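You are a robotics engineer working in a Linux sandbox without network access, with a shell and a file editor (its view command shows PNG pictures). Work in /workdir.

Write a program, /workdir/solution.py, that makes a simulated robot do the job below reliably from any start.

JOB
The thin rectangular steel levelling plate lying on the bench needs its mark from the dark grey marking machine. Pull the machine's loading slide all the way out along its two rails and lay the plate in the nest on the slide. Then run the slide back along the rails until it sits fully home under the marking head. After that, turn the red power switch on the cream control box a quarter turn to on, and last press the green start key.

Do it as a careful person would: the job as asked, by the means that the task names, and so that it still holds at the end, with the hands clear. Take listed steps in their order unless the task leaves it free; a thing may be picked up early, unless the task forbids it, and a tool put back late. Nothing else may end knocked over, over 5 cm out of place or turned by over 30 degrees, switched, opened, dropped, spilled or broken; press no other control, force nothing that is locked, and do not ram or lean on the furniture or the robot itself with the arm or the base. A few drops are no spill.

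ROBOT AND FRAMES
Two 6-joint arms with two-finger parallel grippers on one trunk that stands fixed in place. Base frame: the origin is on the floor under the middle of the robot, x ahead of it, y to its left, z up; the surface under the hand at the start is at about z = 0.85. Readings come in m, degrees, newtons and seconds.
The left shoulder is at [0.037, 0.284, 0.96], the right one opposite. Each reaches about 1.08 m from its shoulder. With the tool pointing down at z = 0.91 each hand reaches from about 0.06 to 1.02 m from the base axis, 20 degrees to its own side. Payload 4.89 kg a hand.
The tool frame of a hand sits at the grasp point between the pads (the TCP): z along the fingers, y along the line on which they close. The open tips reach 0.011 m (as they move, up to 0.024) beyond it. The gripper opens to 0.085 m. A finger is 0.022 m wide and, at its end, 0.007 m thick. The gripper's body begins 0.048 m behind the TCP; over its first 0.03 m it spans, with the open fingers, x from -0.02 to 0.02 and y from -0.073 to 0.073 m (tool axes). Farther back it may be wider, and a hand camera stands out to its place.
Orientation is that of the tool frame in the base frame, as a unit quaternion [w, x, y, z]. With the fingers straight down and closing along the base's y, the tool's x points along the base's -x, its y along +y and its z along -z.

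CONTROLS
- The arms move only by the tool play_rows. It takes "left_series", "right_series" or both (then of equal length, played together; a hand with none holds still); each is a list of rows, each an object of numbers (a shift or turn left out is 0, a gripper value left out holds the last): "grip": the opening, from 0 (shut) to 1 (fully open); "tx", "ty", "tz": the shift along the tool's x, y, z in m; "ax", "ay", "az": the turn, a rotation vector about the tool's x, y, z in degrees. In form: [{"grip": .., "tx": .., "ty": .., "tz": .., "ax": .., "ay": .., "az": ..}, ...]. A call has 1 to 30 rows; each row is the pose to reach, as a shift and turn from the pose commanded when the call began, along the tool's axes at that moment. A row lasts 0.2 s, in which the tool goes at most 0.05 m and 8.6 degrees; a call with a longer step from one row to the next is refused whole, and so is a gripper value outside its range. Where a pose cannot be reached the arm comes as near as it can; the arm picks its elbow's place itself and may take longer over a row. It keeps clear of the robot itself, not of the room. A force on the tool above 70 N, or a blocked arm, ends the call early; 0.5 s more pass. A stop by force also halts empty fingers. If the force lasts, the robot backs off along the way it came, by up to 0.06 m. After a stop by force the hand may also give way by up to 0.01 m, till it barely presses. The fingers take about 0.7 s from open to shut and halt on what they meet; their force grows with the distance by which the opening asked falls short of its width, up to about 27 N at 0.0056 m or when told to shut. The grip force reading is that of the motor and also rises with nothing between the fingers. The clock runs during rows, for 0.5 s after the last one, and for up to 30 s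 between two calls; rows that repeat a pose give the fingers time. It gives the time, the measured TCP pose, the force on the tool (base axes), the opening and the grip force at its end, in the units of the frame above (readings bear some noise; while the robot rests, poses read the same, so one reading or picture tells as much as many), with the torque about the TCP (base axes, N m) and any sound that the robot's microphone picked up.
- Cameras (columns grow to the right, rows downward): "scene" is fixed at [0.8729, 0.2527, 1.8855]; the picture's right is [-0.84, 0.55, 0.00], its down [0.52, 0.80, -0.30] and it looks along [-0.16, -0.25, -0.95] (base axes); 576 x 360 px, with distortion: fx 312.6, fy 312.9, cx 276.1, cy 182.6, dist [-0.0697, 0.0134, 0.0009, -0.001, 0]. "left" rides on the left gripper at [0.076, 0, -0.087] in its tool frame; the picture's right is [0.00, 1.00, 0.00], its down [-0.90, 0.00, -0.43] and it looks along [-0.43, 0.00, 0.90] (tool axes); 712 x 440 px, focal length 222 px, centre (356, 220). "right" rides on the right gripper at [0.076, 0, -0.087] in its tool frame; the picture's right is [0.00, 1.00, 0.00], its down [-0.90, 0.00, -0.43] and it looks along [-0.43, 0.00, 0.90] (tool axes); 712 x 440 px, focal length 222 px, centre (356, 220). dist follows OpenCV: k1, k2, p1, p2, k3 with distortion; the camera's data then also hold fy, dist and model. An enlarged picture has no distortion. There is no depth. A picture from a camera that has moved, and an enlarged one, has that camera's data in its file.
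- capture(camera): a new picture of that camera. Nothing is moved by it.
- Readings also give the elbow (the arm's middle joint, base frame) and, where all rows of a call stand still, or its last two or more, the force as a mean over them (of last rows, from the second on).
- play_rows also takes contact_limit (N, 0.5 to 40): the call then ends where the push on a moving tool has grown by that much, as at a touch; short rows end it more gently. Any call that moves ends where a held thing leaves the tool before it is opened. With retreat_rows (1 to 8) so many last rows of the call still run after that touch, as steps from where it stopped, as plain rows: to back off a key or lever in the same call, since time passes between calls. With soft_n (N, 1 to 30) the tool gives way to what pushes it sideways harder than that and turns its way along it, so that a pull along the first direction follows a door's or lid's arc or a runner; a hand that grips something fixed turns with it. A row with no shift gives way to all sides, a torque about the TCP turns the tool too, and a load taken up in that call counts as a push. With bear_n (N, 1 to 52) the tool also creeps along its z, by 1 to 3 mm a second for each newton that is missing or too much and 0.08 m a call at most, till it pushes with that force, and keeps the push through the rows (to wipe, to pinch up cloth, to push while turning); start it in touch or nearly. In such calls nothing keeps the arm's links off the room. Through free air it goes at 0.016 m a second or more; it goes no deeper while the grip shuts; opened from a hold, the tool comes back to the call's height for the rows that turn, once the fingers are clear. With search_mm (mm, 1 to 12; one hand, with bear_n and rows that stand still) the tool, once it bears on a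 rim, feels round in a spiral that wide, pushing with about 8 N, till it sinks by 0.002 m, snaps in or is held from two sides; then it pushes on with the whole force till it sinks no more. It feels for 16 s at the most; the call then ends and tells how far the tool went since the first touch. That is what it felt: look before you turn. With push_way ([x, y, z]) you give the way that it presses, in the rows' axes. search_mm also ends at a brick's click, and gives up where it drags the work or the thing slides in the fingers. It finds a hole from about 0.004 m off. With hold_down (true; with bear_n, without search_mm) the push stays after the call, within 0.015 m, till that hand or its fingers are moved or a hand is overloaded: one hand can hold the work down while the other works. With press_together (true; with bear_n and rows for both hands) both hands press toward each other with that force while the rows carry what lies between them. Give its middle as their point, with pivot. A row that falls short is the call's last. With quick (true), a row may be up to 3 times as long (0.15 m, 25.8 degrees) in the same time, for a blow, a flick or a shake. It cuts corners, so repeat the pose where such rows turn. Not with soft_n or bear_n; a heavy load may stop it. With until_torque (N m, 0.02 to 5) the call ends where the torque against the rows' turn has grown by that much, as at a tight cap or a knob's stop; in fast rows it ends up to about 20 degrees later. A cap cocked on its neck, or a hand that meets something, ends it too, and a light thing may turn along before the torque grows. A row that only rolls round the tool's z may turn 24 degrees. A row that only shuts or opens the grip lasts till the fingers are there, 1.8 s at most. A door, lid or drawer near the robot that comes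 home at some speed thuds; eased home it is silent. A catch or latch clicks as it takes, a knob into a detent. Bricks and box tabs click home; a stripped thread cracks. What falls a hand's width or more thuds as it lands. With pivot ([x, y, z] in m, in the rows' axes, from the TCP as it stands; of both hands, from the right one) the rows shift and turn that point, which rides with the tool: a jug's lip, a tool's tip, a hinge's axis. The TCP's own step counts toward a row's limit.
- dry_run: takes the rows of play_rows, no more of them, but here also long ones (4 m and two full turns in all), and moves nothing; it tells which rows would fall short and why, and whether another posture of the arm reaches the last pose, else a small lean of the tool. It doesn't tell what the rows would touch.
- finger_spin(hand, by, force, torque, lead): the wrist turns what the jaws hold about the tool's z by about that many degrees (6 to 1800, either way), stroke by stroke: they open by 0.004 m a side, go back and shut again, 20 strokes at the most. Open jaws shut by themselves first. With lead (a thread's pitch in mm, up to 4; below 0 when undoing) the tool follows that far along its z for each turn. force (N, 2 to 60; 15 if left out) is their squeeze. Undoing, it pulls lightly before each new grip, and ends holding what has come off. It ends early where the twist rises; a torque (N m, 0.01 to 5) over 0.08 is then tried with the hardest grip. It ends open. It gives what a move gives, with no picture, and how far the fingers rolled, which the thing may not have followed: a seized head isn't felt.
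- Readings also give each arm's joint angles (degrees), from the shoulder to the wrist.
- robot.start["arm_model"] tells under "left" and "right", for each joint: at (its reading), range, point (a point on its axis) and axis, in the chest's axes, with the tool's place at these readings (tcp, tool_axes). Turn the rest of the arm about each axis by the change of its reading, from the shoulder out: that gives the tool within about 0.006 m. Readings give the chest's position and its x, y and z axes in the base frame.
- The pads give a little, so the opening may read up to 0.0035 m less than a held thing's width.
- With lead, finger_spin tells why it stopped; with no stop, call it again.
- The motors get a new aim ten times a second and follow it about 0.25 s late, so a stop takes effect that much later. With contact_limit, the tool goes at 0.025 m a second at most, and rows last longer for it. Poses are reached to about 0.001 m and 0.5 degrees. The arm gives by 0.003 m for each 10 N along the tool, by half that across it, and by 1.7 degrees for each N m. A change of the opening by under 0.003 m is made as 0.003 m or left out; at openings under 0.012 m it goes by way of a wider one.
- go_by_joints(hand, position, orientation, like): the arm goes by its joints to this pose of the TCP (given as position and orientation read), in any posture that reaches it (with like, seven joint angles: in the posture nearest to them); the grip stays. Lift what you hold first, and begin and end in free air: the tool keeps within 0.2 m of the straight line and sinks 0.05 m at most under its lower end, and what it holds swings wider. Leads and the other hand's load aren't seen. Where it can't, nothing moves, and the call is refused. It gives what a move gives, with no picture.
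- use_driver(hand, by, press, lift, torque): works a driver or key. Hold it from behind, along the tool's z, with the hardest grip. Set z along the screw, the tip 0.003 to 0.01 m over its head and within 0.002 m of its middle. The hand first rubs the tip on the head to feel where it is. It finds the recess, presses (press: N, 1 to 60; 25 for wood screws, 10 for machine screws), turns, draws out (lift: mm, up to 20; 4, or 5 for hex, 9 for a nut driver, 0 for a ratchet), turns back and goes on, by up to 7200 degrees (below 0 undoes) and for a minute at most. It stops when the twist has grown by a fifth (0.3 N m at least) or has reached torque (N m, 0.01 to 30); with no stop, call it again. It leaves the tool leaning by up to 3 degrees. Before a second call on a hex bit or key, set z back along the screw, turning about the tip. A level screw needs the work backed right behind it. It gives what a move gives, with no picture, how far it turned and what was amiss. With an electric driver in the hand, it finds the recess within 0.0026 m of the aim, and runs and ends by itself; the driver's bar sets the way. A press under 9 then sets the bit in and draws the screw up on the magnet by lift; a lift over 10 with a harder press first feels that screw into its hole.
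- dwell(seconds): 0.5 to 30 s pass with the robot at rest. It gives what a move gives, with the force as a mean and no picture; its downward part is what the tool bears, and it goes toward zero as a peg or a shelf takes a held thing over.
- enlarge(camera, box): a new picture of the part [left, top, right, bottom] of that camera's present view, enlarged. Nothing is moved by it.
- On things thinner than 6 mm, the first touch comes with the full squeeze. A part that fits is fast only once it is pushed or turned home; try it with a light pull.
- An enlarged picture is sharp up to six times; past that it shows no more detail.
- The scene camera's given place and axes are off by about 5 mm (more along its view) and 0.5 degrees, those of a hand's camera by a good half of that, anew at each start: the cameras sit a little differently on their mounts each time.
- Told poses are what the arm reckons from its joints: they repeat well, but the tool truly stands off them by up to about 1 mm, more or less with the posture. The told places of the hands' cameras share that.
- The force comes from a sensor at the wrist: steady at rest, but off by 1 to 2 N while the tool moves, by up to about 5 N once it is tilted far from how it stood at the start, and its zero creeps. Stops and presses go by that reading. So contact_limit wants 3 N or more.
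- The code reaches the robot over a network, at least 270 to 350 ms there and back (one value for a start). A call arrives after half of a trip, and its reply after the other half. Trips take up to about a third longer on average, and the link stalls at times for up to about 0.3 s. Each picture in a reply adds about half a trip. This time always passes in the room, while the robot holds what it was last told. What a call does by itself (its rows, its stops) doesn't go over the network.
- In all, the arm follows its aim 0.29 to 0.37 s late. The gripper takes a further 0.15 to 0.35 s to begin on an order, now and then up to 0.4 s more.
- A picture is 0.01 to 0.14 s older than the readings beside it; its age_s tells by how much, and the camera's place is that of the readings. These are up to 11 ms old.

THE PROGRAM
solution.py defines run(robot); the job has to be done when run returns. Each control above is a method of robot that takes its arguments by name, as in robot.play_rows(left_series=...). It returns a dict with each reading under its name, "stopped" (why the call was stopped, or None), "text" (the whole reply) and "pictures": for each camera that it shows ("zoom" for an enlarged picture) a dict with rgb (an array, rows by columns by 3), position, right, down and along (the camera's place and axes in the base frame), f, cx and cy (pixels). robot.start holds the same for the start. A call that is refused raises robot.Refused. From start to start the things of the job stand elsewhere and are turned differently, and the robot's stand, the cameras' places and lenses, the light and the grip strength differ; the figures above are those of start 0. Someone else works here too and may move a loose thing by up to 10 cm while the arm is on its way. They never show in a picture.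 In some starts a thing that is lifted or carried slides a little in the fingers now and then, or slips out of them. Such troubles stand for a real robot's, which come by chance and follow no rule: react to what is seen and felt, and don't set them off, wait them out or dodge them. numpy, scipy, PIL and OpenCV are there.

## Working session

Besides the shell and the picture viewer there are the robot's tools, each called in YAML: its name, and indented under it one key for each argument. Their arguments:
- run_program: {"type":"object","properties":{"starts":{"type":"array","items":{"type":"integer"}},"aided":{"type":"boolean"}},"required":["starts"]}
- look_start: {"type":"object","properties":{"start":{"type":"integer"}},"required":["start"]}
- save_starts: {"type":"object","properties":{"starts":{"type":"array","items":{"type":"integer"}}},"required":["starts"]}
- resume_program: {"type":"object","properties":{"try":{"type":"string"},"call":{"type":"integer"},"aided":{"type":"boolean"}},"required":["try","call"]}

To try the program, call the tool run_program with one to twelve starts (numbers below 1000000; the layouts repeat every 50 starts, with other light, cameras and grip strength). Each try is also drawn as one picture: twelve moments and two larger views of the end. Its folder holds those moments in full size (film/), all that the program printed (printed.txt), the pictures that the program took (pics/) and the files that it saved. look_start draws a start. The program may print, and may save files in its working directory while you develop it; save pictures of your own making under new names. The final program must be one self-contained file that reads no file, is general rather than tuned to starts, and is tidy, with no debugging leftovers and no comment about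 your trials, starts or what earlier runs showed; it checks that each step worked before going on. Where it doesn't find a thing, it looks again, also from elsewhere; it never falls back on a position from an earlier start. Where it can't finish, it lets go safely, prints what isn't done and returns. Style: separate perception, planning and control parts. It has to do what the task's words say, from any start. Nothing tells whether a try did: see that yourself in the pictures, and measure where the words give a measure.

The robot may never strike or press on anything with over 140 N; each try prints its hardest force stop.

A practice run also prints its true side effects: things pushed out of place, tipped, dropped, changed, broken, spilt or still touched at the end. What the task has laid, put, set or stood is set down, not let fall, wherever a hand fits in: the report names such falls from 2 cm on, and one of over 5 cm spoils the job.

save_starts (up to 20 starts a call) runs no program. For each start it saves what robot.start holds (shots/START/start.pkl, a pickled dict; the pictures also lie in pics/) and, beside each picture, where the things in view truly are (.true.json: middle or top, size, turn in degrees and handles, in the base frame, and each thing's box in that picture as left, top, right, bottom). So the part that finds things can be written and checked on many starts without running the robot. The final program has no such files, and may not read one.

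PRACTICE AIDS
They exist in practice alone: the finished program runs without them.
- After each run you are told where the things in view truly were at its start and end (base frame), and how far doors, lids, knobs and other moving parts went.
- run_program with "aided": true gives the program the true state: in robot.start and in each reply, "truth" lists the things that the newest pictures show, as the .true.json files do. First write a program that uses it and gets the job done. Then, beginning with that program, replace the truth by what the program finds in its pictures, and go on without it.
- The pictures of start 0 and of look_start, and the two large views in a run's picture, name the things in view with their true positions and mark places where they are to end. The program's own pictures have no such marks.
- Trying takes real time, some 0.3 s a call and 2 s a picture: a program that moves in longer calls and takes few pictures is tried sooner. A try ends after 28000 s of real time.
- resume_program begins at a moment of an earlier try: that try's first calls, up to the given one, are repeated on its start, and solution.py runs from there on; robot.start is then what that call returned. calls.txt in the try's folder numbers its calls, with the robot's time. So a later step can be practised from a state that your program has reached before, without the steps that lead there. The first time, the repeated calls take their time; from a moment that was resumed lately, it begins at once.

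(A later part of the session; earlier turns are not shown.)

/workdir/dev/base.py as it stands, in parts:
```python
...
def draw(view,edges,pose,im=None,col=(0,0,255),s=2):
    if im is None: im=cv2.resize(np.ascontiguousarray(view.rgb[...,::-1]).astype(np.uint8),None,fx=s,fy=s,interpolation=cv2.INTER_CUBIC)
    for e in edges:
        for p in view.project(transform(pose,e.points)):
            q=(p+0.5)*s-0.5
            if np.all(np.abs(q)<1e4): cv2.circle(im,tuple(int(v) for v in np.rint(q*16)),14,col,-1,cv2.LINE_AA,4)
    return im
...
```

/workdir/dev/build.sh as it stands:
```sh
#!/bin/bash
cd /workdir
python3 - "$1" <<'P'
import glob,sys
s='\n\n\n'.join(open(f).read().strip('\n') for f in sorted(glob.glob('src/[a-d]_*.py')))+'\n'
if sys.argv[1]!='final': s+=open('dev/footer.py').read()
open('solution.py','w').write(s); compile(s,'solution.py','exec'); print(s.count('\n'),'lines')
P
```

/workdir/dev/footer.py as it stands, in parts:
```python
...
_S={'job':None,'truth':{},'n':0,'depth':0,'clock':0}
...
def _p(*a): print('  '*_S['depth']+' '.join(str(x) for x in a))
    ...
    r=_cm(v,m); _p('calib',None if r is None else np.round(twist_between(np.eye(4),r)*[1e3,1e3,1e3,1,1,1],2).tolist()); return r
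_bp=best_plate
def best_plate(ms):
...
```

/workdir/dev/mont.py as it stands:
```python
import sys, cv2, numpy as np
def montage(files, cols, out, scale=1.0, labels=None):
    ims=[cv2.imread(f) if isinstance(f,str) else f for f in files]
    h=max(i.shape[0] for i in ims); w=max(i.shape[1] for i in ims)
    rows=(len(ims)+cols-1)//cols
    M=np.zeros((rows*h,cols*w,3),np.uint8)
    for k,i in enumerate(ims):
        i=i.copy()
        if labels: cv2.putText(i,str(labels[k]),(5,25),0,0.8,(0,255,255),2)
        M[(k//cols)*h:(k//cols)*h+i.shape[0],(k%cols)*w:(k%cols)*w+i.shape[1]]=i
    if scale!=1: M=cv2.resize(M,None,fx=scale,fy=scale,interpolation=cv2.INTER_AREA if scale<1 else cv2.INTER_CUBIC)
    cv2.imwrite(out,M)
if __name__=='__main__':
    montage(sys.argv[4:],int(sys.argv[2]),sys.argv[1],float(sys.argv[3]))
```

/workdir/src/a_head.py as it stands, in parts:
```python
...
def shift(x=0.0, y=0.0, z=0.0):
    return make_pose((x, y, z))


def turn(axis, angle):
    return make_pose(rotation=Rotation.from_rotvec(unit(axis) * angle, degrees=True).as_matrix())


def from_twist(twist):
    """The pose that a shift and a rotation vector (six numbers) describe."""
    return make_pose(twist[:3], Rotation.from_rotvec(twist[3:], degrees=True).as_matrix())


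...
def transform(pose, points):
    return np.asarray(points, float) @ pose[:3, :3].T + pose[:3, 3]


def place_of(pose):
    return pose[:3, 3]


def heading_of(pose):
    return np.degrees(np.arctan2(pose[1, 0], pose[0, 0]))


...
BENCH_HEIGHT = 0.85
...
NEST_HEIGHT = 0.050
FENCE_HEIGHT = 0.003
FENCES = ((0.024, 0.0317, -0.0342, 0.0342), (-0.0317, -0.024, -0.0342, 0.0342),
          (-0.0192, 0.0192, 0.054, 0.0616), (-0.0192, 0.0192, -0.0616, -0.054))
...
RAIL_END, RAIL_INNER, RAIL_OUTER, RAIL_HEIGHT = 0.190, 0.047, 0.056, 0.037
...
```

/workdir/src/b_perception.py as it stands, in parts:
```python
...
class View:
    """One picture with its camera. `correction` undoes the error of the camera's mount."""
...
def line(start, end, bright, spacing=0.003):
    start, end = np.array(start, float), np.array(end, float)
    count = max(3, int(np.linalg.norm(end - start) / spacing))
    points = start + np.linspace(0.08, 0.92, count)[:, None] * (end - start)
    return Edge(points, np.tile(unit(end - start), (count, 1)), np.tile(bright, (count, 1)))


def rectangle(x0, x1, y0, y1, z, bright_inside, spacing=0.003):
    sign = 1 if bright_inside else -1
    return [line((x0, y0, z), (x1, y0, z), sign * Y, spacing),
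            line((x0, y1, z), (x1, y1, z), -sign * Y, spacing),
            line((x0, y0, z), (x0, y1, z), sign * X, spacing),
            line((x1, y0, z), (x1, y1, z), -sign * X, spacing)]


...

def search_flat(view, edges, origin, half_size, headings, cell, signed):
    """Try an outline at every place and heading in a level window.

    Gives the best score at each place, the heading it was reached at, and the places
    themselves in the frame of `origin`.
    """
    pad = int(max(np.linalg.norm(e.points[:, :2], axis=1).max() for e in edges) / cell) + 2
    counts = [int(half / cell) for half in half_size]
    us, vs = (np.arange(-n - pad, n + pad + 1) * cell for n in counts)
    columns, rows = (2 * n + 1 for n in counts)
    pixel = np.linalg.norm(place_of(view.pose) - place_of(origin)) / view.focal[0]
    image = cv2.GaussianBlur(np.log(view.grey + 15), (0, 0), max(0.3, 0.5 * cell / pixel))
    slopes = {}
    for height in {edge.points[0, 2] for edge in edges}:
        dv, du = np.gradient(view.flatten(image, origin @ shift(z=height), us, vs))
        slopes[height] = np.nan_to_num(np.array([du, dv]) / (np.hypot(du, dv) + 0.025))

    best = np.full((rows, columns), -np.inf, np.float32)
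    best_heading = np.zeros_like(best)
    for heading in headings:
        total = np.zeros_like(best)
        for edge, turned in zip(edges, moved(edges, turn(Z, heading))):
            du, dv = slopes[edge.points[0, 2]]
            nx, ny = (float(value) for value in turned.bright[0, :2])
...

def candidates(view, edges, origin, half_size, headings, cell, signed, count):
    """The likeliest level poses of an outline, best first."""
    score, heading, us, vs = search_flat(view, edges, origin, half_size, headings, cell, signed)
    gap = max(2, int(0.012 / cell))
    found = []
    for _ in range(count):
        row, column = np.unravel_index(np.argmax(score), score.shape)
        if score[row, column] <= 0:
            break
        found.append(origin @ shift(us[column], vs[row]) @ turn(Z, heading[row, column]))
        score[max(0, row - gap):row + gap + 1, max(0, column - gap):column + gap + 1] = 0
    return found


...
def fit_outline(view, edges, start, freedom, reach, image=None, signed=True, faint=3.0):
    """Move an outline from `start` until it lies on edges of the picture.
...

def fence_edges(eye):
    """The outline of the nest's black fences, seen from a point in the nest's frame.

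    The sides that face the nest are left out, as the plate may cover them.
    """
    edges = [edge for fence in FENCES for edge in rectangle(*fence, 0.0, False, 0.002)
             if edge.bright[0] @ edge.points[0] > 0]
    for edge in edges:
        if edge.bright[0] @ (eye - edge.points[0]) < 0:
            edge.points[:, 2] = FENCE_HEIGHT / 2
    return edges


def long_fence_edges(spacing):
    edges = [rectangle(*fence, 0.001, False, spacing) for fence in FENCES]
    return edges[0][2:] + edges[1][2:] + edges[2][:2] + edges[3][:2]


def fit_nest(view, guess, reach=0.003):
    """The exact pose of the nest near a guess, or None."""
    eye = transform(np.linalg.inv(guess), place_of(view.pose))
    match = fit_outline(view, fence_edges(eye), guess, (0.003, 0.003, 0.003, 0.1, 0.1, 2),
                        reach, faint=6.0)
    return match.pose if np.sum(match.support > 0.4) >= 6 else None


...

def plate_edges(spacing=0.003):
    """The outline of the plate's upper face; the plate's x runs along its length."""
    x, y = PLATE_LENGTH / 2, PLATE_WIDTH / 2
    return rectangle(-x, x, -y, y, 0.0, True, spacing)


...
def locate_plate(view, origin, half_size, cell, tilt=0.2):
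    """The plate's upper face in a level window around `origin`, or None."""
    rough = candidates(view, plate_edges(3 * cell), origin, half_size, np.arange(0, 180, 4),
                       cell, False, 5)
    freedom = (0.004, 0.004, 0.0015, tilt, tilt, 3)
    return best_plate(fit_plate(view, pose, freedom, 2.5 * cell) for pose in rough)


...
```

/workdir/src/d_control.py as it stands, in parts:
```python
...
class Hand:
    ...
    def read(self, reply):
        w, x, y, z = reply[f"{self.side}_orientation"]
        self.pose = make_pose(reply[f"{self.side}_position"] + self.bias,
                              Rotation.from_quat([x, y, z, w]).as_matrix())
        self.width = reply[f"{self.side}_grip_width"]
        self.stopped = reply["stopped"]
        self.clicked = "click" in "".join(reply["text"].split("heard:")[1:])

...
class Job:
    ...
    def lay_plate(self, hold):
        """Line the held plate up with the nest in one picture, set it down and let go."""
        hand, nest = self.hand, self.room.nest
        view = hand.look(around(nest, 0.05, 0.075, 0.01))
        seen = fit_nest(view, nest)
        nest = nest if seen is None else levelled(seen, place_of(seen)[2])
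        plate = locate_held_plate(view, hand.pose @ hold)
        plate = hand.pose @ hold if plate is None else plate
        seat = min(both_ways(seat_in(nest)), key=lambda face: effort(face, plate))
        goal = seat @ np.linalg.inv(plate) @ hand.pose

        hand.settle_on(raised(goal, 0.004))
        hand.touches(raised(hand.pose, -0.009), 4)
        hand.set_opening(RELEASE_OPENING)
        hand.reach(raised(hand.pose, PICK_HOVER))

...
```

run_program:
  starts: [17]
  aided: true

```text
start 17: the program ran to its end; ended at 121 s after 59 calls; force stops 0; side effects: none; picture: runs/009_start17/film.png
truly, at the start (base frame, m): dot-peen marker loading slide middle [0.871, -0.065, 0.894], slid to 0.0 (shut 0.0, open 0.17); one hundred by fifty millimetre levelling plate middle [0.571, 0.087, 0.851], turned 146.0 degrees; dot-peen marker marking nest top [0.877, -0.071, 0.9], turned -135.0 degrees; dot-peen marker power switch middle [0.684, -0.146, 0.916], turned to 0.0 degrees (shut 0.0, open 90.0); dot-peen marker start key middle [0.589, -0.25, 0.92], slid to -0.0 (shut 0.0, open 0.005); dot-peen marker text dial middle [0.634, -0.196, 0.916], turned to -0.0 degrees (shut 0.0, open 90.0); dot-peen marker stylus middle [0.877, -0.071, 1.046], slid to 0.0 (shut 0.0, open 0.047); mushroomed electrode middle [0.909, 0.371, 0.88], turned -135.0 degrees
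truly, at the end (base frame, m): dot-peen marker loading slide middle [0.75, 0.056, 0.894], slid to 0.17 (shut 0.0, open 0.17); one hundred by fifty millimetre levelling plate middle [0.571, 0.087, 0.851], turned 146.0 degrees; dot-peen marker marking nest top [0.757, 0.049, 0.9], turned -135.0 degrees; dot-peen marker power switch middle [0.684, -0.146, 0.916], turned to 0.0 degrees (shut 0.0, open 90.0); dot-peen marker start key middle [0.589, -0.25, 0.92], slid to -0.0 (shut 0.0, open 0.005); dot-peen marker text dial middle [0.634, -0.196, 0.916], turned to -0.0 degrees (shut 0.0, open 90.0)
truly, parts that move: dot-peen marker loading slide slides from 0 (shut) to 170 (open) mm: 0 at the start, 0 to 170 on the way, 170 at the end; dot-peen marker power switch turns from 0 (shut) to 90 (open) degrees: 0 at the start, 0 to 0 on the way, 0 at the end; dot-peen marker start key slides from 0 (shut) to 5 (open) mm: -0 at the start, -0 to -0 on the way, -0 at the end; dot-peen marker text dial turns from 0 (shut) to 90 (open) degrees: -0 at the start, -0 to -0 on the way, -0 at the end; dot-peen marker stylus slides from 0 (shut) to 47 (open) mm: 0 at the start, 0 to 0 on the way, 0 at the end; caps drawer slides from 0 (shut) to 464 (open) mm: 0 at the start, 0 to 0 on the way, 0 at the end; bushes drawer slides from 0 (shut) to 464 (open) mm: 0 at the start, 0 to 0 on the way, 0 at the end
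ool changed by as much as was asked; the commanded pose now li
        [48] 94.5 l 9r {'contact_limit': 20} [248.1   1.3  61.3][-90.1  -0.1 -28.5] w0.0116 F[1.8, -1.3, 1.2] T[-0.11, 0.03, -0.03]  stopped in row 5 (left hand): the force on the tool changed by as much as was asked; the commanded pose now li
        [49] 96.7 l 11r {'contact_limit': 30} [248.2   1.3  61.3][-90.3   0.  -28.5] w0.0116 F[1.8, -1.9, 1.4] T[-0.13, -0.01, -0.04]  stopped in row 7 (left hand): the force on the tool changed by as much as was asked; the commanded pose now li
        [50] 99.0 l 12r {'contact_limit': 40} [248.2   1.3  61.4][-90.2   0.1 -28.6] w0.0116 F[3.0, -3.4, 0.9] T[-0.03, -0.1, 0.02]  stopped in row 8 (left hand): the force on the tool changed by as much as was asked; the commanded pose now li
      run_to_stop -> False
      [51] 100.8 l 1r  [248.1   1.3  61.4][-90.2   0.1 -28.4] w0.0239 F[-0.4, 0.4, 1.2] T[0.04, 0.04, 0.0]  
      [52] 102.3 l 3r  [272.8   0.9 104.3][-89.7   0.3 -27.3] w0.0239 F[0.0, 0.3, 0.7] T[0.04, 0.03, -0.02]  
    move_slide -> False
    >check_slide t=102.3
      >look_at_nest t=102.3
        >assign t=102.3
        assign -> Stroke(op 0.085 [162.8  -0.  130. ][-90.   0. 180.])
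        [53] 104.5 l 6r  [162.9   2.  130.6][-90.2  -0.5  -0.1] w0.0239 F[-0.1, 0.3, -0.6] T[-0.08, 0.0, -0.03]  
        [54] 106.5 l 1r  [162.8   1.8 130.3][-90.2  -0.4  -0.2] w0.0851 F[0.2, 0.4, -0.5] T[-0.1, 0.04, -0.03]  
        [55] enlarge left TRUE plate [0.571, 0.087, 0.851] yaw 146.0 tilt 0 slide 0.17
        locate_nest -> [162.4  -1.1  51.3][-0.1  0.  -0. ] W[758.4  50.3 901.3] h135.1 cpu 0.0
      look_at_nest -> ([162.4  -1.1  51.3][-0.1  0.  -0. ] W[758.4  50.3 901.3] h135.1, view)
    check_slide -> ([162.4  -1.1  51.3][-0.1  0.  -0. ] W[758.4  50.3 901.3] h135.1, view)
Stopped, because the slide does not come all the way out.
Not done: pull the slide out and lay the plate in the nest; run the slide home; turn the power switch on; press the start key; draw the hands back
>let_go t=106.5
  [56] 108.2 l 1r  [162.8   1.8 130.3][-90.2  -0.4  -0.2] w0.0851 F[0.1, 0.6, -0.3] T[-0.12, 0.03, -0.02]  
  [57] 113.3 l 21r {'contact_limit': 15} [162.6   2.  170.5][-90.2  -0.4  -0.2] w0.0851 F[-0.4, -0.1, -0.4] T[-0.02, -0.03, 0.0]  
>withdraw t=113.3
  [58] 117.0 l 14r  [410.1 -68.  329.6][-22.7   0.1  -0.1] w0.0851 F[-0.2, -0.1, -0.7] T[0.0, -0.03, -0.01]  
  [59] 120.7 l 14r  [635.1   4.5 370.3][45.1  0.1 -0.2] w0.0851 F[0.0, 0.0, 0.3] T[-0.02, 0.0, 0.01]
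```

```bash
cd /workdir && wc -l src/*; head -75 runs/009_start17/printed.txt | cut -c1-260
```

```text
  142 src/a_head.py
  368 src/b_perception.py
  380 src/c_planning.py
  513 src/d_control.py
 1403 total
>survey t=0
  [1] 1.6 l 4r  [ 567.4  219.5 1220.4][-179.9    0.1    0.1] w0.0851 F[0.6, -0.2, -0.7] T[0.01, 0.08, -0.04]  
  [2] 3.9 l 7r  [ 419.6  380.1 1219.6][-179.9    0.2    0.2] w0.0851 F[0.1, -0.5, 0.1] T[0.04, 0.02, -0.01]  
  [3] 5.7 r 4r  [ 503.5 -244.8 1219.9][180.   0.  -0.] w0.0851 F[0.0, 0.0, -0.1] T[0.01, 0.01, -0.02]  
  [4] 7.7 r 5r  [ 419.9 -379.8 1219.9][180.    0.1  -0.2] w0.0851 F[-0.2, 0.1, -0.4] T[-0.01, -0.02, -0.02]  
  >nest_from_afar t=7.7
    [5] capture scene TRUE plate [0.571, 0.087, 0.851] yaw 146.0 tilt 0 slide 0.0
    [6] enlarge scene TRUE plate [0.571, 0.087, 0.851] yaw 146.0 tilt 0 slide 0.0
    locate_nest -> [882.2 -59.3 902.7][135.1   0.   -0. ] W[882.2 -59.3 902.7] h135.1 cpu 0.0
  nest_from_afar -> ([882.2 -59.3 902.7][135.1   0.   -0. ] W[882.2 -59.3 902.7] h135.1, view)
  locate_posts -> () cpu 0.0
    support [[1.0, 1.0, 1.0, 1.0, 1.0], [0.08, 1.0, 1.0, 0.44, 0.15]]
  locate_plate -> [327.4 106.    5.8][11.2  0.  -0. ] W[575.4  96.5 855.8] h146.3 cpu 0.2
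  >look_at_nest t=7.7
    >assign t=7.7
      >calibrate t=7.7
        [7] 14.1 l 16r  [301.1 120.6 127.4][-0.3 -0.4  0.2] w0.0851 F[-0.4, 0.4, 0.2] T[-0.08, -0.03, -0.01]  
        [8] enlarge left TRUE plate [0.571, 0.087, 0.851] yaw 146.0 tilt 0 slide 0.0
        calib [-0.89, -0.08, 2.47, -0.01, -0.05, -0.06]
    assign -> Stroke(op 0.085 [115.7   0.  187.9][  0.  40. 180.])
    [9] 17.4 l 9r  [115.8   0.2 188.2][-0.1 39.8 -0.1] w0.0851 F[-1.1, 0.1, 0.5] T[0.06, -0.07, 0.03]  
    [10] enlarge left TRUE plate [0.571, 0.087, 0.851] yaw 146.0 tilt 0 slide 0.0
    locate_nest -> [ 2.7 10.4 51.2][ 0.1 -0.   0. ] W[873.  -64.8 901.2] h135.3 cpu 0.0
  look_at_nest -> ([ 2.7 10.4 51.2][ 0.1 -0.   0. ] W[873.  -64.8 901.2] h135.3, view)
>load_plate t=17.4
  >find_plate t=17.4
    >assign t=17.4
    assign -> Stroke(op 0.085 [327.4 106.  183. ][-15.3  -0.  180. ])
    [11] 20.9 l 10r  [328.1 107.5 182.5][-15.    0.3  -0.2] w0.0851 F[0.7, -0.5, 0.5] T[0.06, 0.08, 0.0]  
    [12] capture left TRUE plate [0.571, 0.087, 0.851] yaw 146.0 tilt 0 slide 0.0
    locate_posts -> () cpu 0.0
      support [[1.0, 1.0, 1.0, 1.0, 0.95], [0.6, 0.28, 0.44, 0.28, 0.3]]
    locate_plate -> [321.8 103.5   4.5][10.8  0.   0. ] W[571.5  88.  854.5] h146.0 cpu 0.3
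  find_plate -> [321.8 103.5   3. ][10.8  0.   0. ] W[571.5  88.  853. ] h146.0
  >pull_slide_out t=20.9
    >move_slide t=20.9
      >assign t=20.9
      assign -> Stroke(op 0.024 [108.1  -0.  104.7][-90.   0. 152.] [84.6 -0.  60.6][-90.   0. 152.] [254.6  -0.   60.6][-90.   0. 152.] [278.1  -0.  104.7][-90.   0. 152.])
      [13] 23.6 l 1r  [327.7 106.9 182.3][-15.    0.2  -0.3] w0.0236 F[0.8, -0.3, 0.3] T[0.03, 0.1, 0.01]  
      [14] 27.9 l 17r  [108.    1.8 104.1][-90.2   0.2 -27.6] w0.0236 F[-0.3, 0.4, 0.9] T[0.0, 0.03, -0.01]  
      [15] 29.3 l 2r  [95.7  0.1 79.3][-90.   -0.1 -28.3] w0.0236 F[-0.8, 0.5, 0.7] T[0.0, -0.06, 0.02]  
      [16] 32.4 l 11r {'contact_limit': 10} [85.2  1.3 60.9][-90.1   0.2 -28.1] w0.0239 F[1.3, -0.9, 3.5] T[0.05, -0.01, -0.01]  
      [17] 34.0 l 1r  [83.7  1.6 64.2][-90.1  -0.1 -28.5] w0.0116 F[3.6, -3.0, 6.4] T[0.07, -0.14, -0.06]  
      >run_to_stop t=34.0
        [18] 37.7 l 14r  [244.5   0.9  63.9][-90.   -0.2 -27.9] w0.0116 F[3.5, 0.4, 4.9] T[0.0, -0.06, -0.07]  
        [19] 39.9 l 9r {'contact_limit': 10} [249.5   0.8  63.9][-90.   -0.2 -27.9] w0.0116 F[2.8, 0.8, 3.5] T[0.01, 0.17, -0.11]  stopped in row 6 (left hand): the force on the tool changed by as much as was asked; the commanded pose now li
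        [20] 41.7 l 8r {'contact_limit': 20} [249.6   0.8  63.9][-90.1  -0.1 -28.1] w0.0116 F[3.7, 0.6, 3.1] T[-0.03, -0.18, -0.07]  stopped in row 5 (left hand): the force on the tool changed by as much as was asked; the commanded pose now li
        [21] 43.8 l 9r {'contact_limit': 30} [249.6   0.8  63.9][-90.   -0.1 -28.3] w0.0116 F[4.9, -1.7, 2.6] T[-0.01, -0.22, -0.06]  stopped in row 6 (left hand): the force on the tool changed by as much as was asked; the commanded pose now li
        [22] 46.2 l 11r {'contact_limit': 40} [249.7   0.8  63.8][-90.1  -0.  -28.6] w0.0116 F[6.4, -1.6, 2.2] T[-0.06, -0.17, -0.12]  stopped in row 8 (left hand): the force on the tool changed by as much as was asked; the commanded pose now li
      run_to_stop -> False
      [23] 48.5 l 1r  [249.6   0.8  63.8][-90.1  -0.1 -28.5] w0.0243 F[-0.2, 0.4, 0.4] T[0.0, 0.01, -0.02]  
      [24] 50.1 l 3r  [274.2   2.2 106.5][-89.5   0.2 -27.5] w0.0243 F[0.2, 0.0, -0.2] T[0.03, 0.04, -0.05]  
    move_slide -> False
    >check_slide t=50.1
      >look_at_nest t=50.1
        >assign t=50.1
        assign -> Stroke(op 0.085 [166.  -0. 130.][-90.   0. 180.])
        [25] 52.2 l 6r  [166.6   1.2 130.2][-90.4   0.2   0.2] w0.0243 F[0.1, 0.4, -0.3] T[-0.08, 0.03, 0.0]  
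        [26] 54.4 l 1r  [166.8   1.  129.8][-90.4   0.2   0.2] w0.0851 F[0.2, 0.1, -0.3] T[-0.04, 0.04, 0.01]  
        [27] enlarge left TRUE plate [0.571, 0.087, 0.851] yaw 146.0 tilt 0 slide 0.17
        locate_nest -> [162.3  -1.1  51.1][-0.1  0.  -0. ] W[758.5  50.1 901.1] h135.1 cpu 0.0
      look_at_nest -> ([162.3  -1.1  51.1][-0.1  0.  -0. ] W[758.5  50.1 901.1] h135.1, view)
    check_slide -> ([162.3  -1.1  51.1][-0.1  0.  -0. ] W[758.5  50.1 901.1] h135.1, view)
    >move_slide t=54.4
      >assign t=54.4
      assign -> Stroke(op 0.024 [270.4  -0.  104.7][-90.   0. 152.] [246.9  -0.   60.6][-90.   0. 152.] [254.6  -0.   60.6][-90.   0. 152.] [278.1  -0.  104.7][-90.   0. 152.])
      [28] 56.8 l 1r  [166.8   1.  129.8][-90.4   0.2   0.2] w0.0239 F[0.0, 0.3, -0.4] T[-0.06, 0.02, 0.0]  
      [29] 58.9 l 6r  [270.8   2.4 104.1][-89.9   0.  -28. ] w0.0239 F[-0.1, 0.7, 0.7] T[0.0, 0.03, -0.05]  
      [30] 60.3 l 2r  [258.    0.6  79.6][-89.8   0.  -28. ] w0.0239 F[-1.0, 1.0, 1.0] T[-0.07, -0.05, 0.0]  
      [31] 63.4 l 11r {'contact_limit': 10} [247.7   1.1  61.3][-89.8   0.  -28. ] w0.0239 F[-0.7, 0.8, 0.9] T[-0.04, 0.0, 0.02]  
      [32] 65.2 l 1r  [247.7   1.1  61.1][-89.9   0.  -28. ] w0.0116 F[-0.8, 1.1, 0.5] T[0.01, 0.08, -0.08]  
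      >run_to_stop t=65.2
        [33] 66.8 l 8r {'contact_limit': 10} [248.    1.1  61.1][-90.1   0.  -28.1] w0.0116 F[-0.4, 0.5, 1.4] T[-0.05, 0.25, -0.22]  stopped in row 4 (left hand): the force on the tool changed by as much as was asked; the commanded pose now li
        [34] 68.5 l 9r {'contact_limit': 20} [248.1   1.1  61.1][-90.1  -0.1 -28.4] w0.0116 F[1.4, -0.7, 0.9] T[-0.15, 0.18, -0.06]  stopped in row 5 (left hand): the force on the tool changed by as much as was asked; the commanded pose now li
        [35] 70.6 l 11r {'contact_limit': 30} [248.1   1.1  61.2][-90.2  -0.1 -28.5] w0.0116 F[2.6, -3.7, 0.7] T[0.09, -0.12, 0.01]  stopped in row 7 (left hand): the force on the tool changed by as much as was asked; the commanded pose now li
```

```bash
cd /workdir && cat >> dev/base.py <<'E'
import re
def runpic(run,n,corr=None):
    f=glob.glob(f'/workdir/runs/{run}*/pics/{n:03d}_*.png'); f=[x for x in f if '.true' not in x][0]
    p=json.load(open(f[:-4]+'.json')); p['rgb']=cv2.imread(f)[...,::-1]
    if corr is None:
        m=re.findall(r'calib (\[.*\])',open(os.path.dirname(f)+'/../printed.txt').read())
        corr=from_twist(np.array(eval(m[0]))*[1e-3,1e-3,1e-3,1,1,1]) if m and p.get('dist') is None and p['position'][2]<1.5 else np.eye(4)
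    return View(p,corr)
E
cat > dev/p5.py <<'E'
from base import *
ims=[]
v=runpic('009',10); g=shift(0.8822,-0.0593,0.9)@turn(Z,135.1)
print(v.focal)
for c in candidates(v, long_fence_edges(0.004), g, (0.03,0.03), np.arange(-4, 5, 2),0.001, True, 3):
    eye = transform(np.linalg.inv(c), place_of(v.pose))
    m=fit_outline(v, fence_edges(eye), c, (0.003, 0.003, 0.003, 0.1, 0.1, 2),0.003, faint=6.0)
    print(place_of(c)*1000,place_of(m.pose)*1000,m.support)
    ims.append(draw(v,fence_edges(eye),m.pose,draw(v,long_fence_edges(0.004),c,col=(0,255,255))))
ims.append(draw(v,fence_edges(eye),shift(0.878,-0.0703,0.901)@turn(Z,135)))
montage(ims,2,'dev/m1.png',0.7)
E
python3 dev/p5.py
```

```text
[420. 420.]
[873.69 -42.34 900.  ] [873.89 -42.1  900.38] [0.   0.   0.03 0.   0.   0.   0.   0.   0.   0.26 0.   0.  ]
[860.28 -60.05 900.  ] [860.23 -59.83 899.61] [0.   0.   0.03 0.   0.   0.   0.   0.   0.   0.   0.   0.  ]
[890.63 -29.59 900.  ] [890.62 -29.9  900.28] [0. 0. 0. 0. 0. 0. 0. 0. 0. 0. 0. 0.]
```

View /workdir/dev/m1.png

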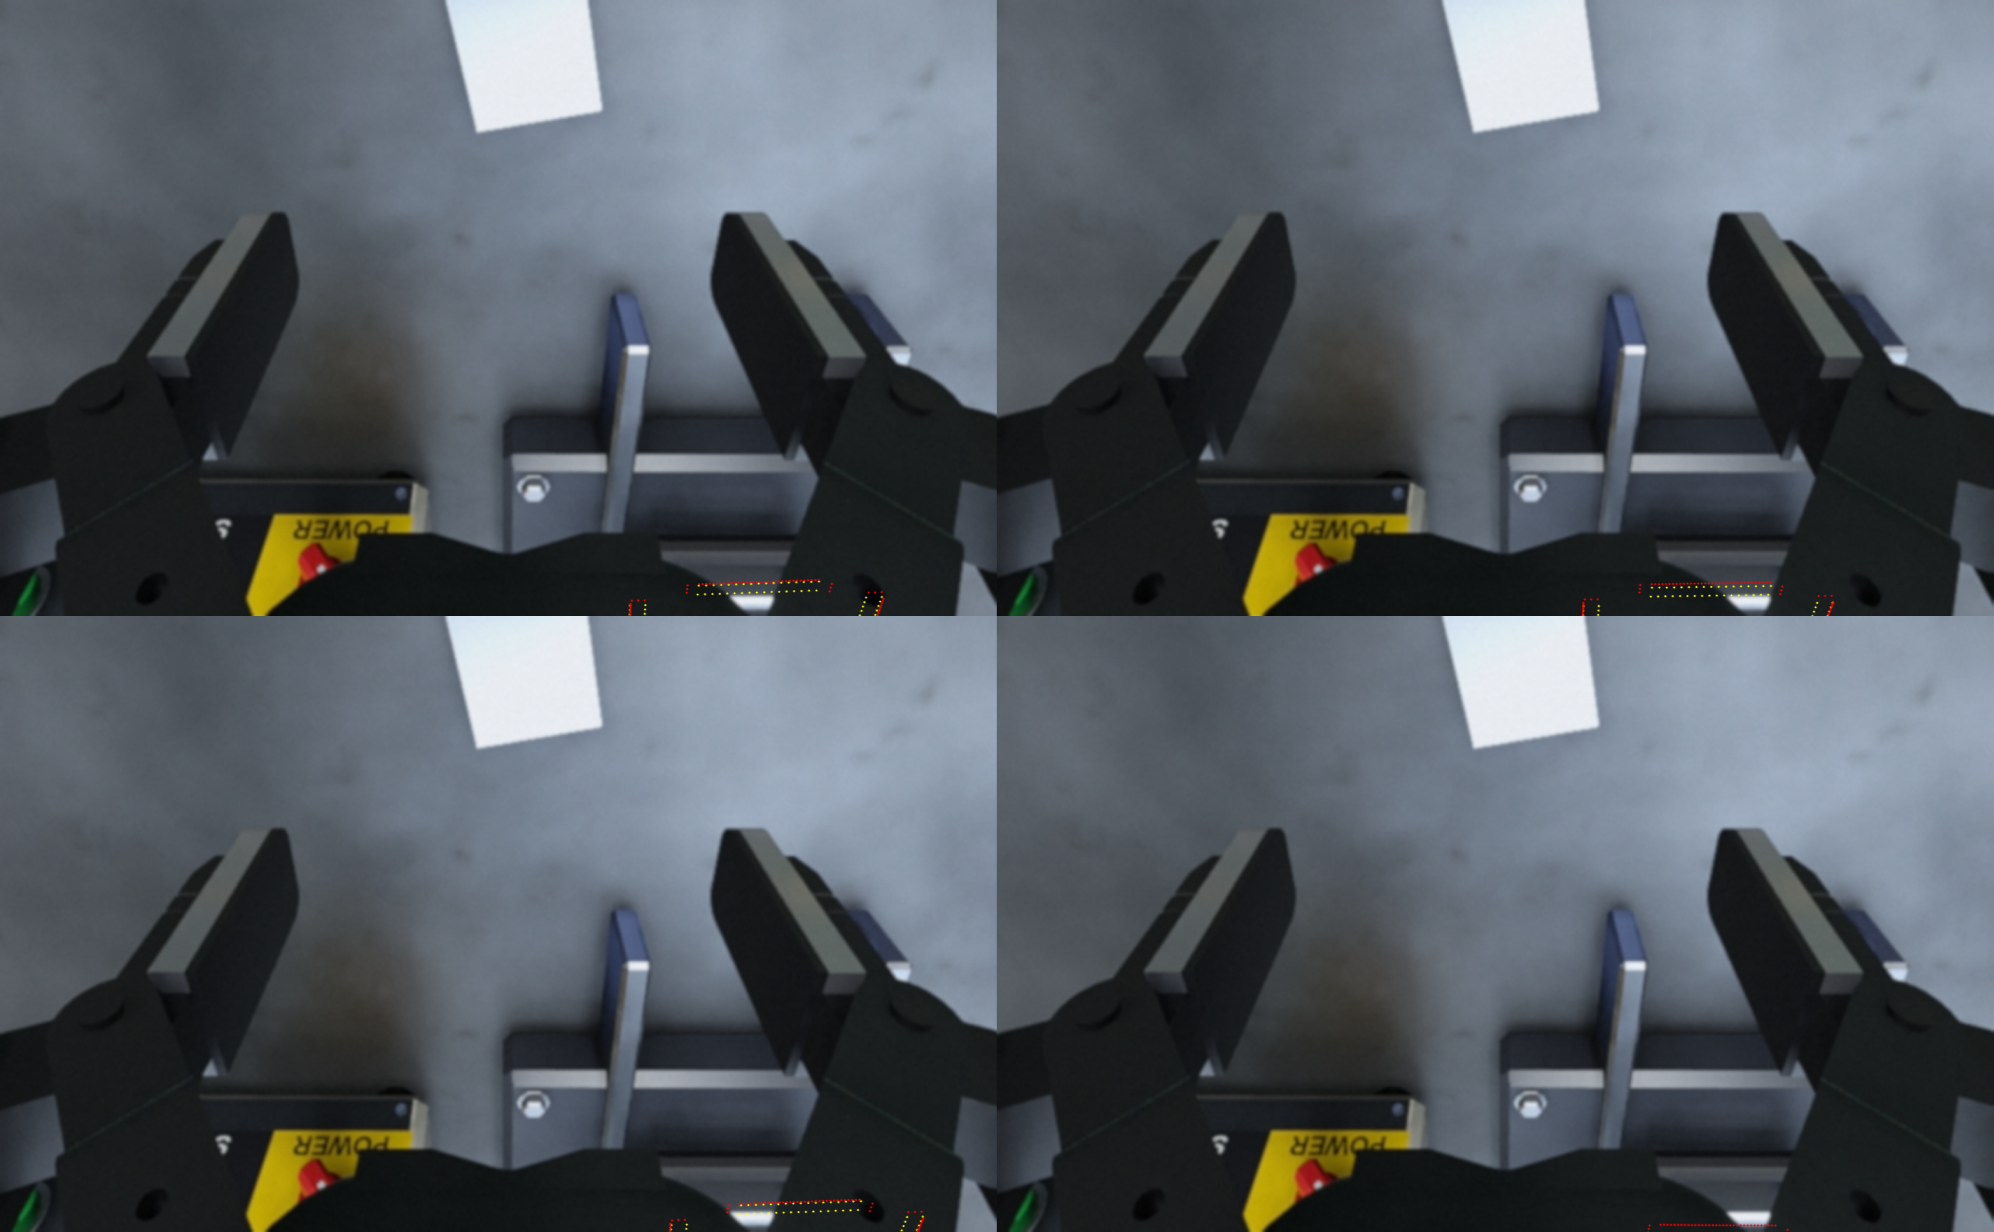

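```bash
cd /workdir && ls runs/009_start17/pics | grep png | tr '\n' ' '; head -14 runs/009_start17/calls.txt; ls runs/008_start17/pics | grep png | tr '\n' ' '
```

```text
000_left.png 000_right.png 000_scene.png 006_scene.png 007_zoom.png 010_zoom.png 012_zoom.png 015_left.png 035_zoom.png 053_zoom.png 072_zoom.png 1 1.6 s play_rows
2 3.9 s play_rows
3 5.7 s play_rows
4 7.7 s play_rows
5 8.0 s capture
6 9.5 s enlarge
7 14.1 s play_rows
8 14.5 s enlarge
9 17.4 s play_rows
10 17.8 s enlarge
11 20.9 s play_rows
12 21.2 s capture
13 23.6 s play_rows
14 27.9 s play_rows
000_left.png 000_right.png 000_scene.png 002_left.png 007_left.png 011_left.png 016_left.png 021_left.png 026_left.png 031_left.png 036_left.png 041_left.png 046_left.png 
```

```bash
cd /workdir && python3 - <<'E'
s=open('dev/base.py').read()
old=s[s.index("    f=glob.glob(f'/workdir/runs/{run}"):s.index("    p=json.load(open(f[:-4]")]
s=s.replace(old,'''    d=glob.glob(f'/workdir/runs/{run}*')[0]
    calls=[int(l.split()[0]) for l in open(d+'/calls.txt') if l.split()[3] in('capture','enlarge')]
    f=sorted(x for x in glob.glob(d+'/pics/*.png') if '/000_' not in x)[calls.index(n)]
''')
open('dev/base.py','w').write(s)
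E
python3 dev/p5.py
```

```text
[741.3 741.3]
[874.43 -65.68 900.  ] [872.99 -64.84 901.25] [0.67 0.33 0.88 1.   0.67 0.   0.95 0.   0.   0.95 0.33 0.  ]
[882.9  -55.76 900.  ] [885.38 -57.89 898.07] [0.   0.   0.88 0.   0.   0.85 0.   0.   0.   0.   0.   0.33]
[864.55 -75.59 900.  ] [866.4  -77.17 898.07] [0.   0.   0.65 0.   0.   0.85 0.   0.   0.33 0.   0.   0.  ]
```

View /workdir/dev/m1.png

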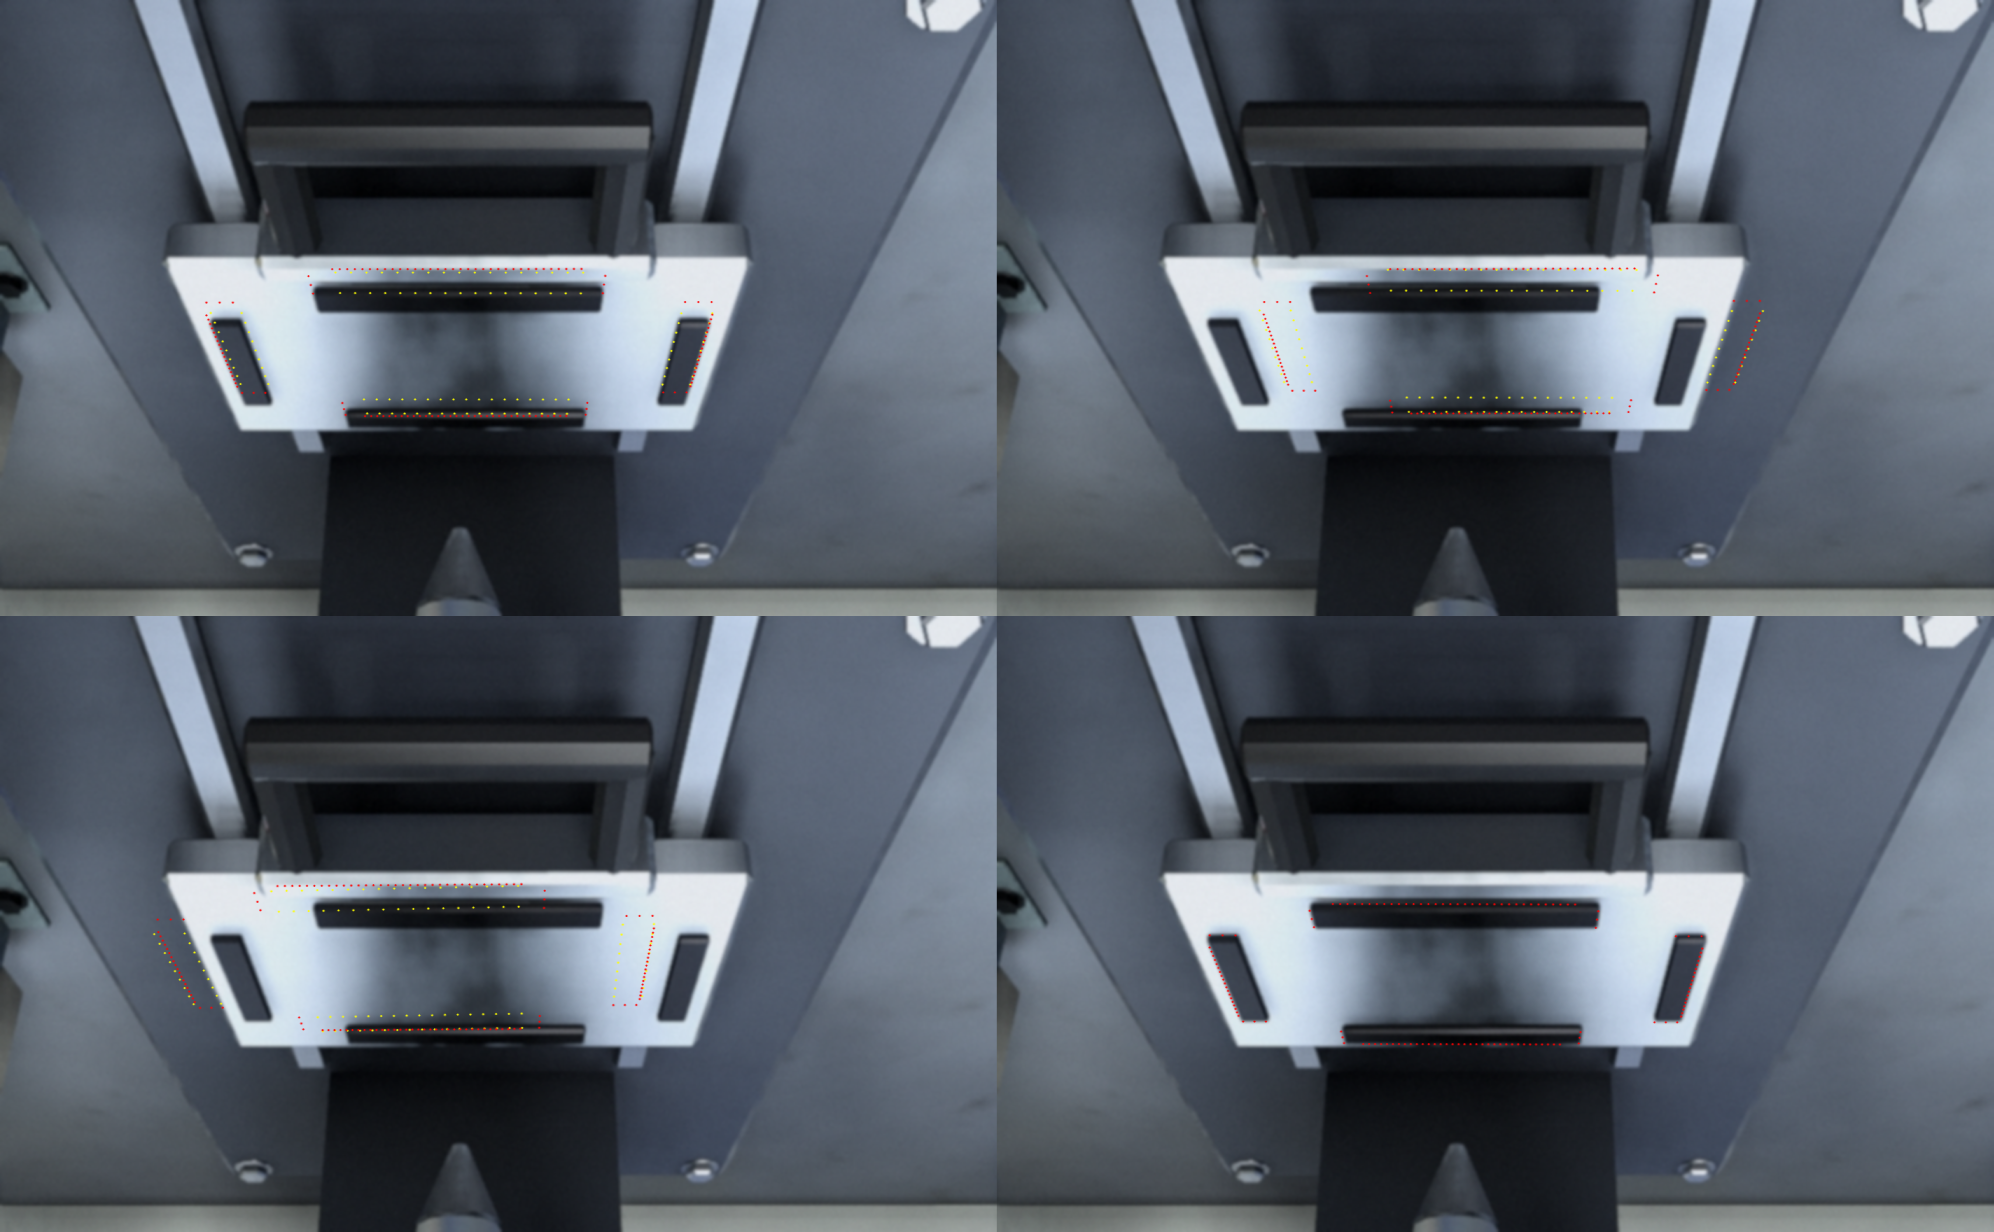

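```bash
cd /workdir && python3 - <<'E'
s=open('src/b_perception.py').read()
s=s.replace('''def search_flat(view, edges, origin, half_size, headings, cell, signed):''','''def search_flat(view, edges, origin, half_size, headings, cell, signed, faint):''')
s=s.replace('''(np.hypot(du, dv) + 0.025))''','''(np.hypot(du, dv) + faint))''')
s=s.replace('''def candidates(view, edges, origin, half_size, headings, cell, signed, count):
    """The likeliest level poses of an outline, best first."""
    score, heading, us, vs = search_flat(view, edges, origin, half_size, headings, cell, signed)
    gap = max(2, int(0.012 / cell))
    found = []
    for _ in range(count):''','''def candidates(view, edges, origin, half_size, headings, cell, signed=True, faint=0.025):
    """The likeliest level poses of an outline, best first."""
    score, heading, us, vs = search_flat(view, edges, origin, half_size, headings, cell, signed, faint)
    gap = 4
    found = []
    for _ in range(5):''')
old=s[s.index('def fence_edges(eye):'):s.index('def plate_edges')]
s=s.replace(old,'''def fence_edges(view, nest):
    """The outline of the nest's black fences, but for the sides that the plate may cover."""
    eye = transform(np.linalg.inv(nest), place_of(view.pose))
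    edges = [edge for fence in FENCES for edge in rectangle(*fence, 0.0, False, 0.002)
             if edge.bright[0] @ edge.points[0] > 0]
    for edge in edges:
        if edge.bright[0] @ (eye - edge.points[0]) < 0:
            edge.points[:, 2] = FENCE_HEIGHT / 2
    return edges


def nest_candidates(view):
    """Where in a wide view the nest may be, with the rails running out from under it."""
    fences = [rectangle(*fence, 0.001, False, 0.008) for fence in FENCES]
    edges = fences[0][2:] + fences[1][2:] + fences[2][:2] + fences[3][:2]
    height = RAIL_HEIGHT - NEST_HEIGHT
    for side, (across, bright) in product((1, -1), ((RAIL_INNER, Y), (RAIL_OUTER, -Y))):
        edges.append(line((0.055, side * across, height), (0.125, side * across, height),
                          side * bright, 0.008))
    origin = shift(0.8, 0.0, BENCH_HEIGHT + NEST_HEIGHT)
    return candidates(view, edges, origin, (0.5, 0.7), np.arange(0, 360, 4), 0.0025)


def locate_nest(view, guess, half_size, enough=0.55):
    """The pose of the nest in a window around a guess, or None."""
    edges = fence_edges(view, guess)
    rough = candidates(view, edges, guess, half_size, np.arange(-4, 5, 2), 0.001, faint=0.2)
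    matches = [fit_outline(view, edges, pose, (0.002, 0.002, 0.003, 0.1, 0.1, 1.5), 0.002, faint=12.0)
               for pose in rough]
    best = max(matches, key=lambda match: match.support.mean(), default=None)
    return best.pose if best and best.support.mean() > enough else None


''')
s=s.replace('''np.arange(0, 180, 4),
                       cell, False, 5)''','''np.arange(0, 180, 4),
                       cell, signed=False)''')
open('src/b_perception.py','w').write(s)
s=open('src/d_control.py').read()
s=s.replace("seen = fit_nest(view, nest)","seen = locate_nest(view, nest, (0.003, 0.003), enough=0.35)")
open('src/d_control.py','w').write(s)
s=open('dev/footer.py').read()
s=s.replace("_bp=best_plate","""_fo=fit_outline
def fit_outline(view,edges,*a,**k):
    m=_fo(view,edges,*a,**k)
    if len(edges)==12: _S.setdefault('ns',[]).append(round(float(m.support.mean()),2))
    return m
_ln=locate_nest
def locate_nest(*a,**k):
    _S['ns']=[]; r=_ln(*a,**k); _p('  nest support',_S['ns']); return r
_bp=best_plate""")
open('dev/footer.py','w').write(s)
E
cat > dev/p5.py <<'E'
from base import *
for n,g in ((6,shift(0.8822,-0.0593,0.9)@turn(Z,135.1)),(10,shift(0.8822,-0.0593,0.9)@turn(Z,135.1)),(27,shift(0.75,0.05,0.9)@turn(Z,135.1))):
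  v=runpic('009',n); E=fence_edges(v,g)
  for c in candidates(v, E, g, (0.03,0.03), np.arange(-4, 5, 2),0.001, faint=0.2):
    m=fit_outline(v, E, c, (0.002, 0.002, 0.003, 0.1, 0.1, 1.5),0.002, faint=12.0)
    print(n,place_of(c)*1000,place_of(m.pose)*1000,round(heading_of(m.pose),2),m.support.mean().round(2),m.support)
E
python3 dev/p5.py; dev/build.sh
```

```text
6 [883.61 -59.3  900.  ] [882.73 -59.43 901.89] 135.12 0.96 [1.   1.   0.97 1.   1.   0.74 0.84 1.   1.   1.   1.   1.  ]
6 [886.45 -63.54 900.  ] [886.29 -62.44 899.63] 138.62 0.25 [0.   0.   0.06 0.   0.   0.   0.53 0.   0.   0.37 1.   1.  ]
6 [880.08 -62.84 900.  ] [880.59 -62.06 901.17] 135.16 0.36 [0.   0.   0.97 0.   0.   0.74 0.   0.67 0.67 0.   0.67 0.67]
6 [878.66 -55.77 900.  ] [878.48 -55.12 900.91] 135.13 0.3 [0.33 0.33 1.   0.33 0.33 0.06 0.89 0.   0.   0.32 0.   0.  ]
6 [887.85 -56.46 900.  ] [887.29 -56.04 900.23] 135.13 0.28 [0.   0.   0.97 0.   0.   0.71 0.   0.33 0.33 0.   0.67 0.33]
10 [878.68 -69.91 900.  ] [876.45 -68.27 901.22] 135.15 0.58 [1. 1. 1. 1. 1. 0. 1. 0. 0. 1. 0. 0.]
10 [881.52 -74.15 900.  ] [880.36 -72.19 901.18] 135.15 0.56 [0.67 0.67 0.71 0.67 0.67 0.   1.   0.   0.33 1.   0.   1.  ]
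10 [875.14 -66.38 900.  ] [873.13 -64.97 901.14] 135.25 0.45 [0.67 0.33 0.85 0.67 0.67 0.   0.95 0.   0.   0.95 0.33 0.  ]
10 [882.21 -66.37 900.  ] [882.35 -65.9  899.22] 135.15 0.17 [0. 0. 1. 0. 0. 0. 1. 0. 0. 0. 0. 0.]
10 [875.15 -73.45 900.  ] [874.12 -74.41 899.09] 135.13 0.17 [0. 0. 1. 0. 0. 0. 0. 0. 0. 1. 0. 0.]
27 [758.49  50.01 900.  ] [758.44  50.12 901.09] 135.14 1.0 [1. 1. 1. 1. 1. 1. 1. 1. 1. 1. 1. 1.]
27 [762.03  46.49 900.  ] [760.9   47.6  900.88] 135.16 0.39 [0.67 0.67 0.   0.67 0.67 0.   1.   0.   0.   1.   0.   0.  ]
27 [762.01  53.56 900.  ] [761.43  53.13 901.37] 135.16 0.39 [0.   0.   1.   0.   0.   1.   0.   0.67 0.67 0.   0.67 0.67]
27 [754.94  53.54 900.  ] [753.64  54.7  900.81] 138.16 0.15 [0.   0.   0.38 0.   0.   0.   0.89 0.   0.   0.47 0.   0.  ]
27 [754.96  46.47 900.  ] [754.85  46.52 901.31] 135.15 0.28 [0.   0.   1.   0.   0.   1.   0.   0.33 0.33 0.   0.33 0.33]
1462 lines
```

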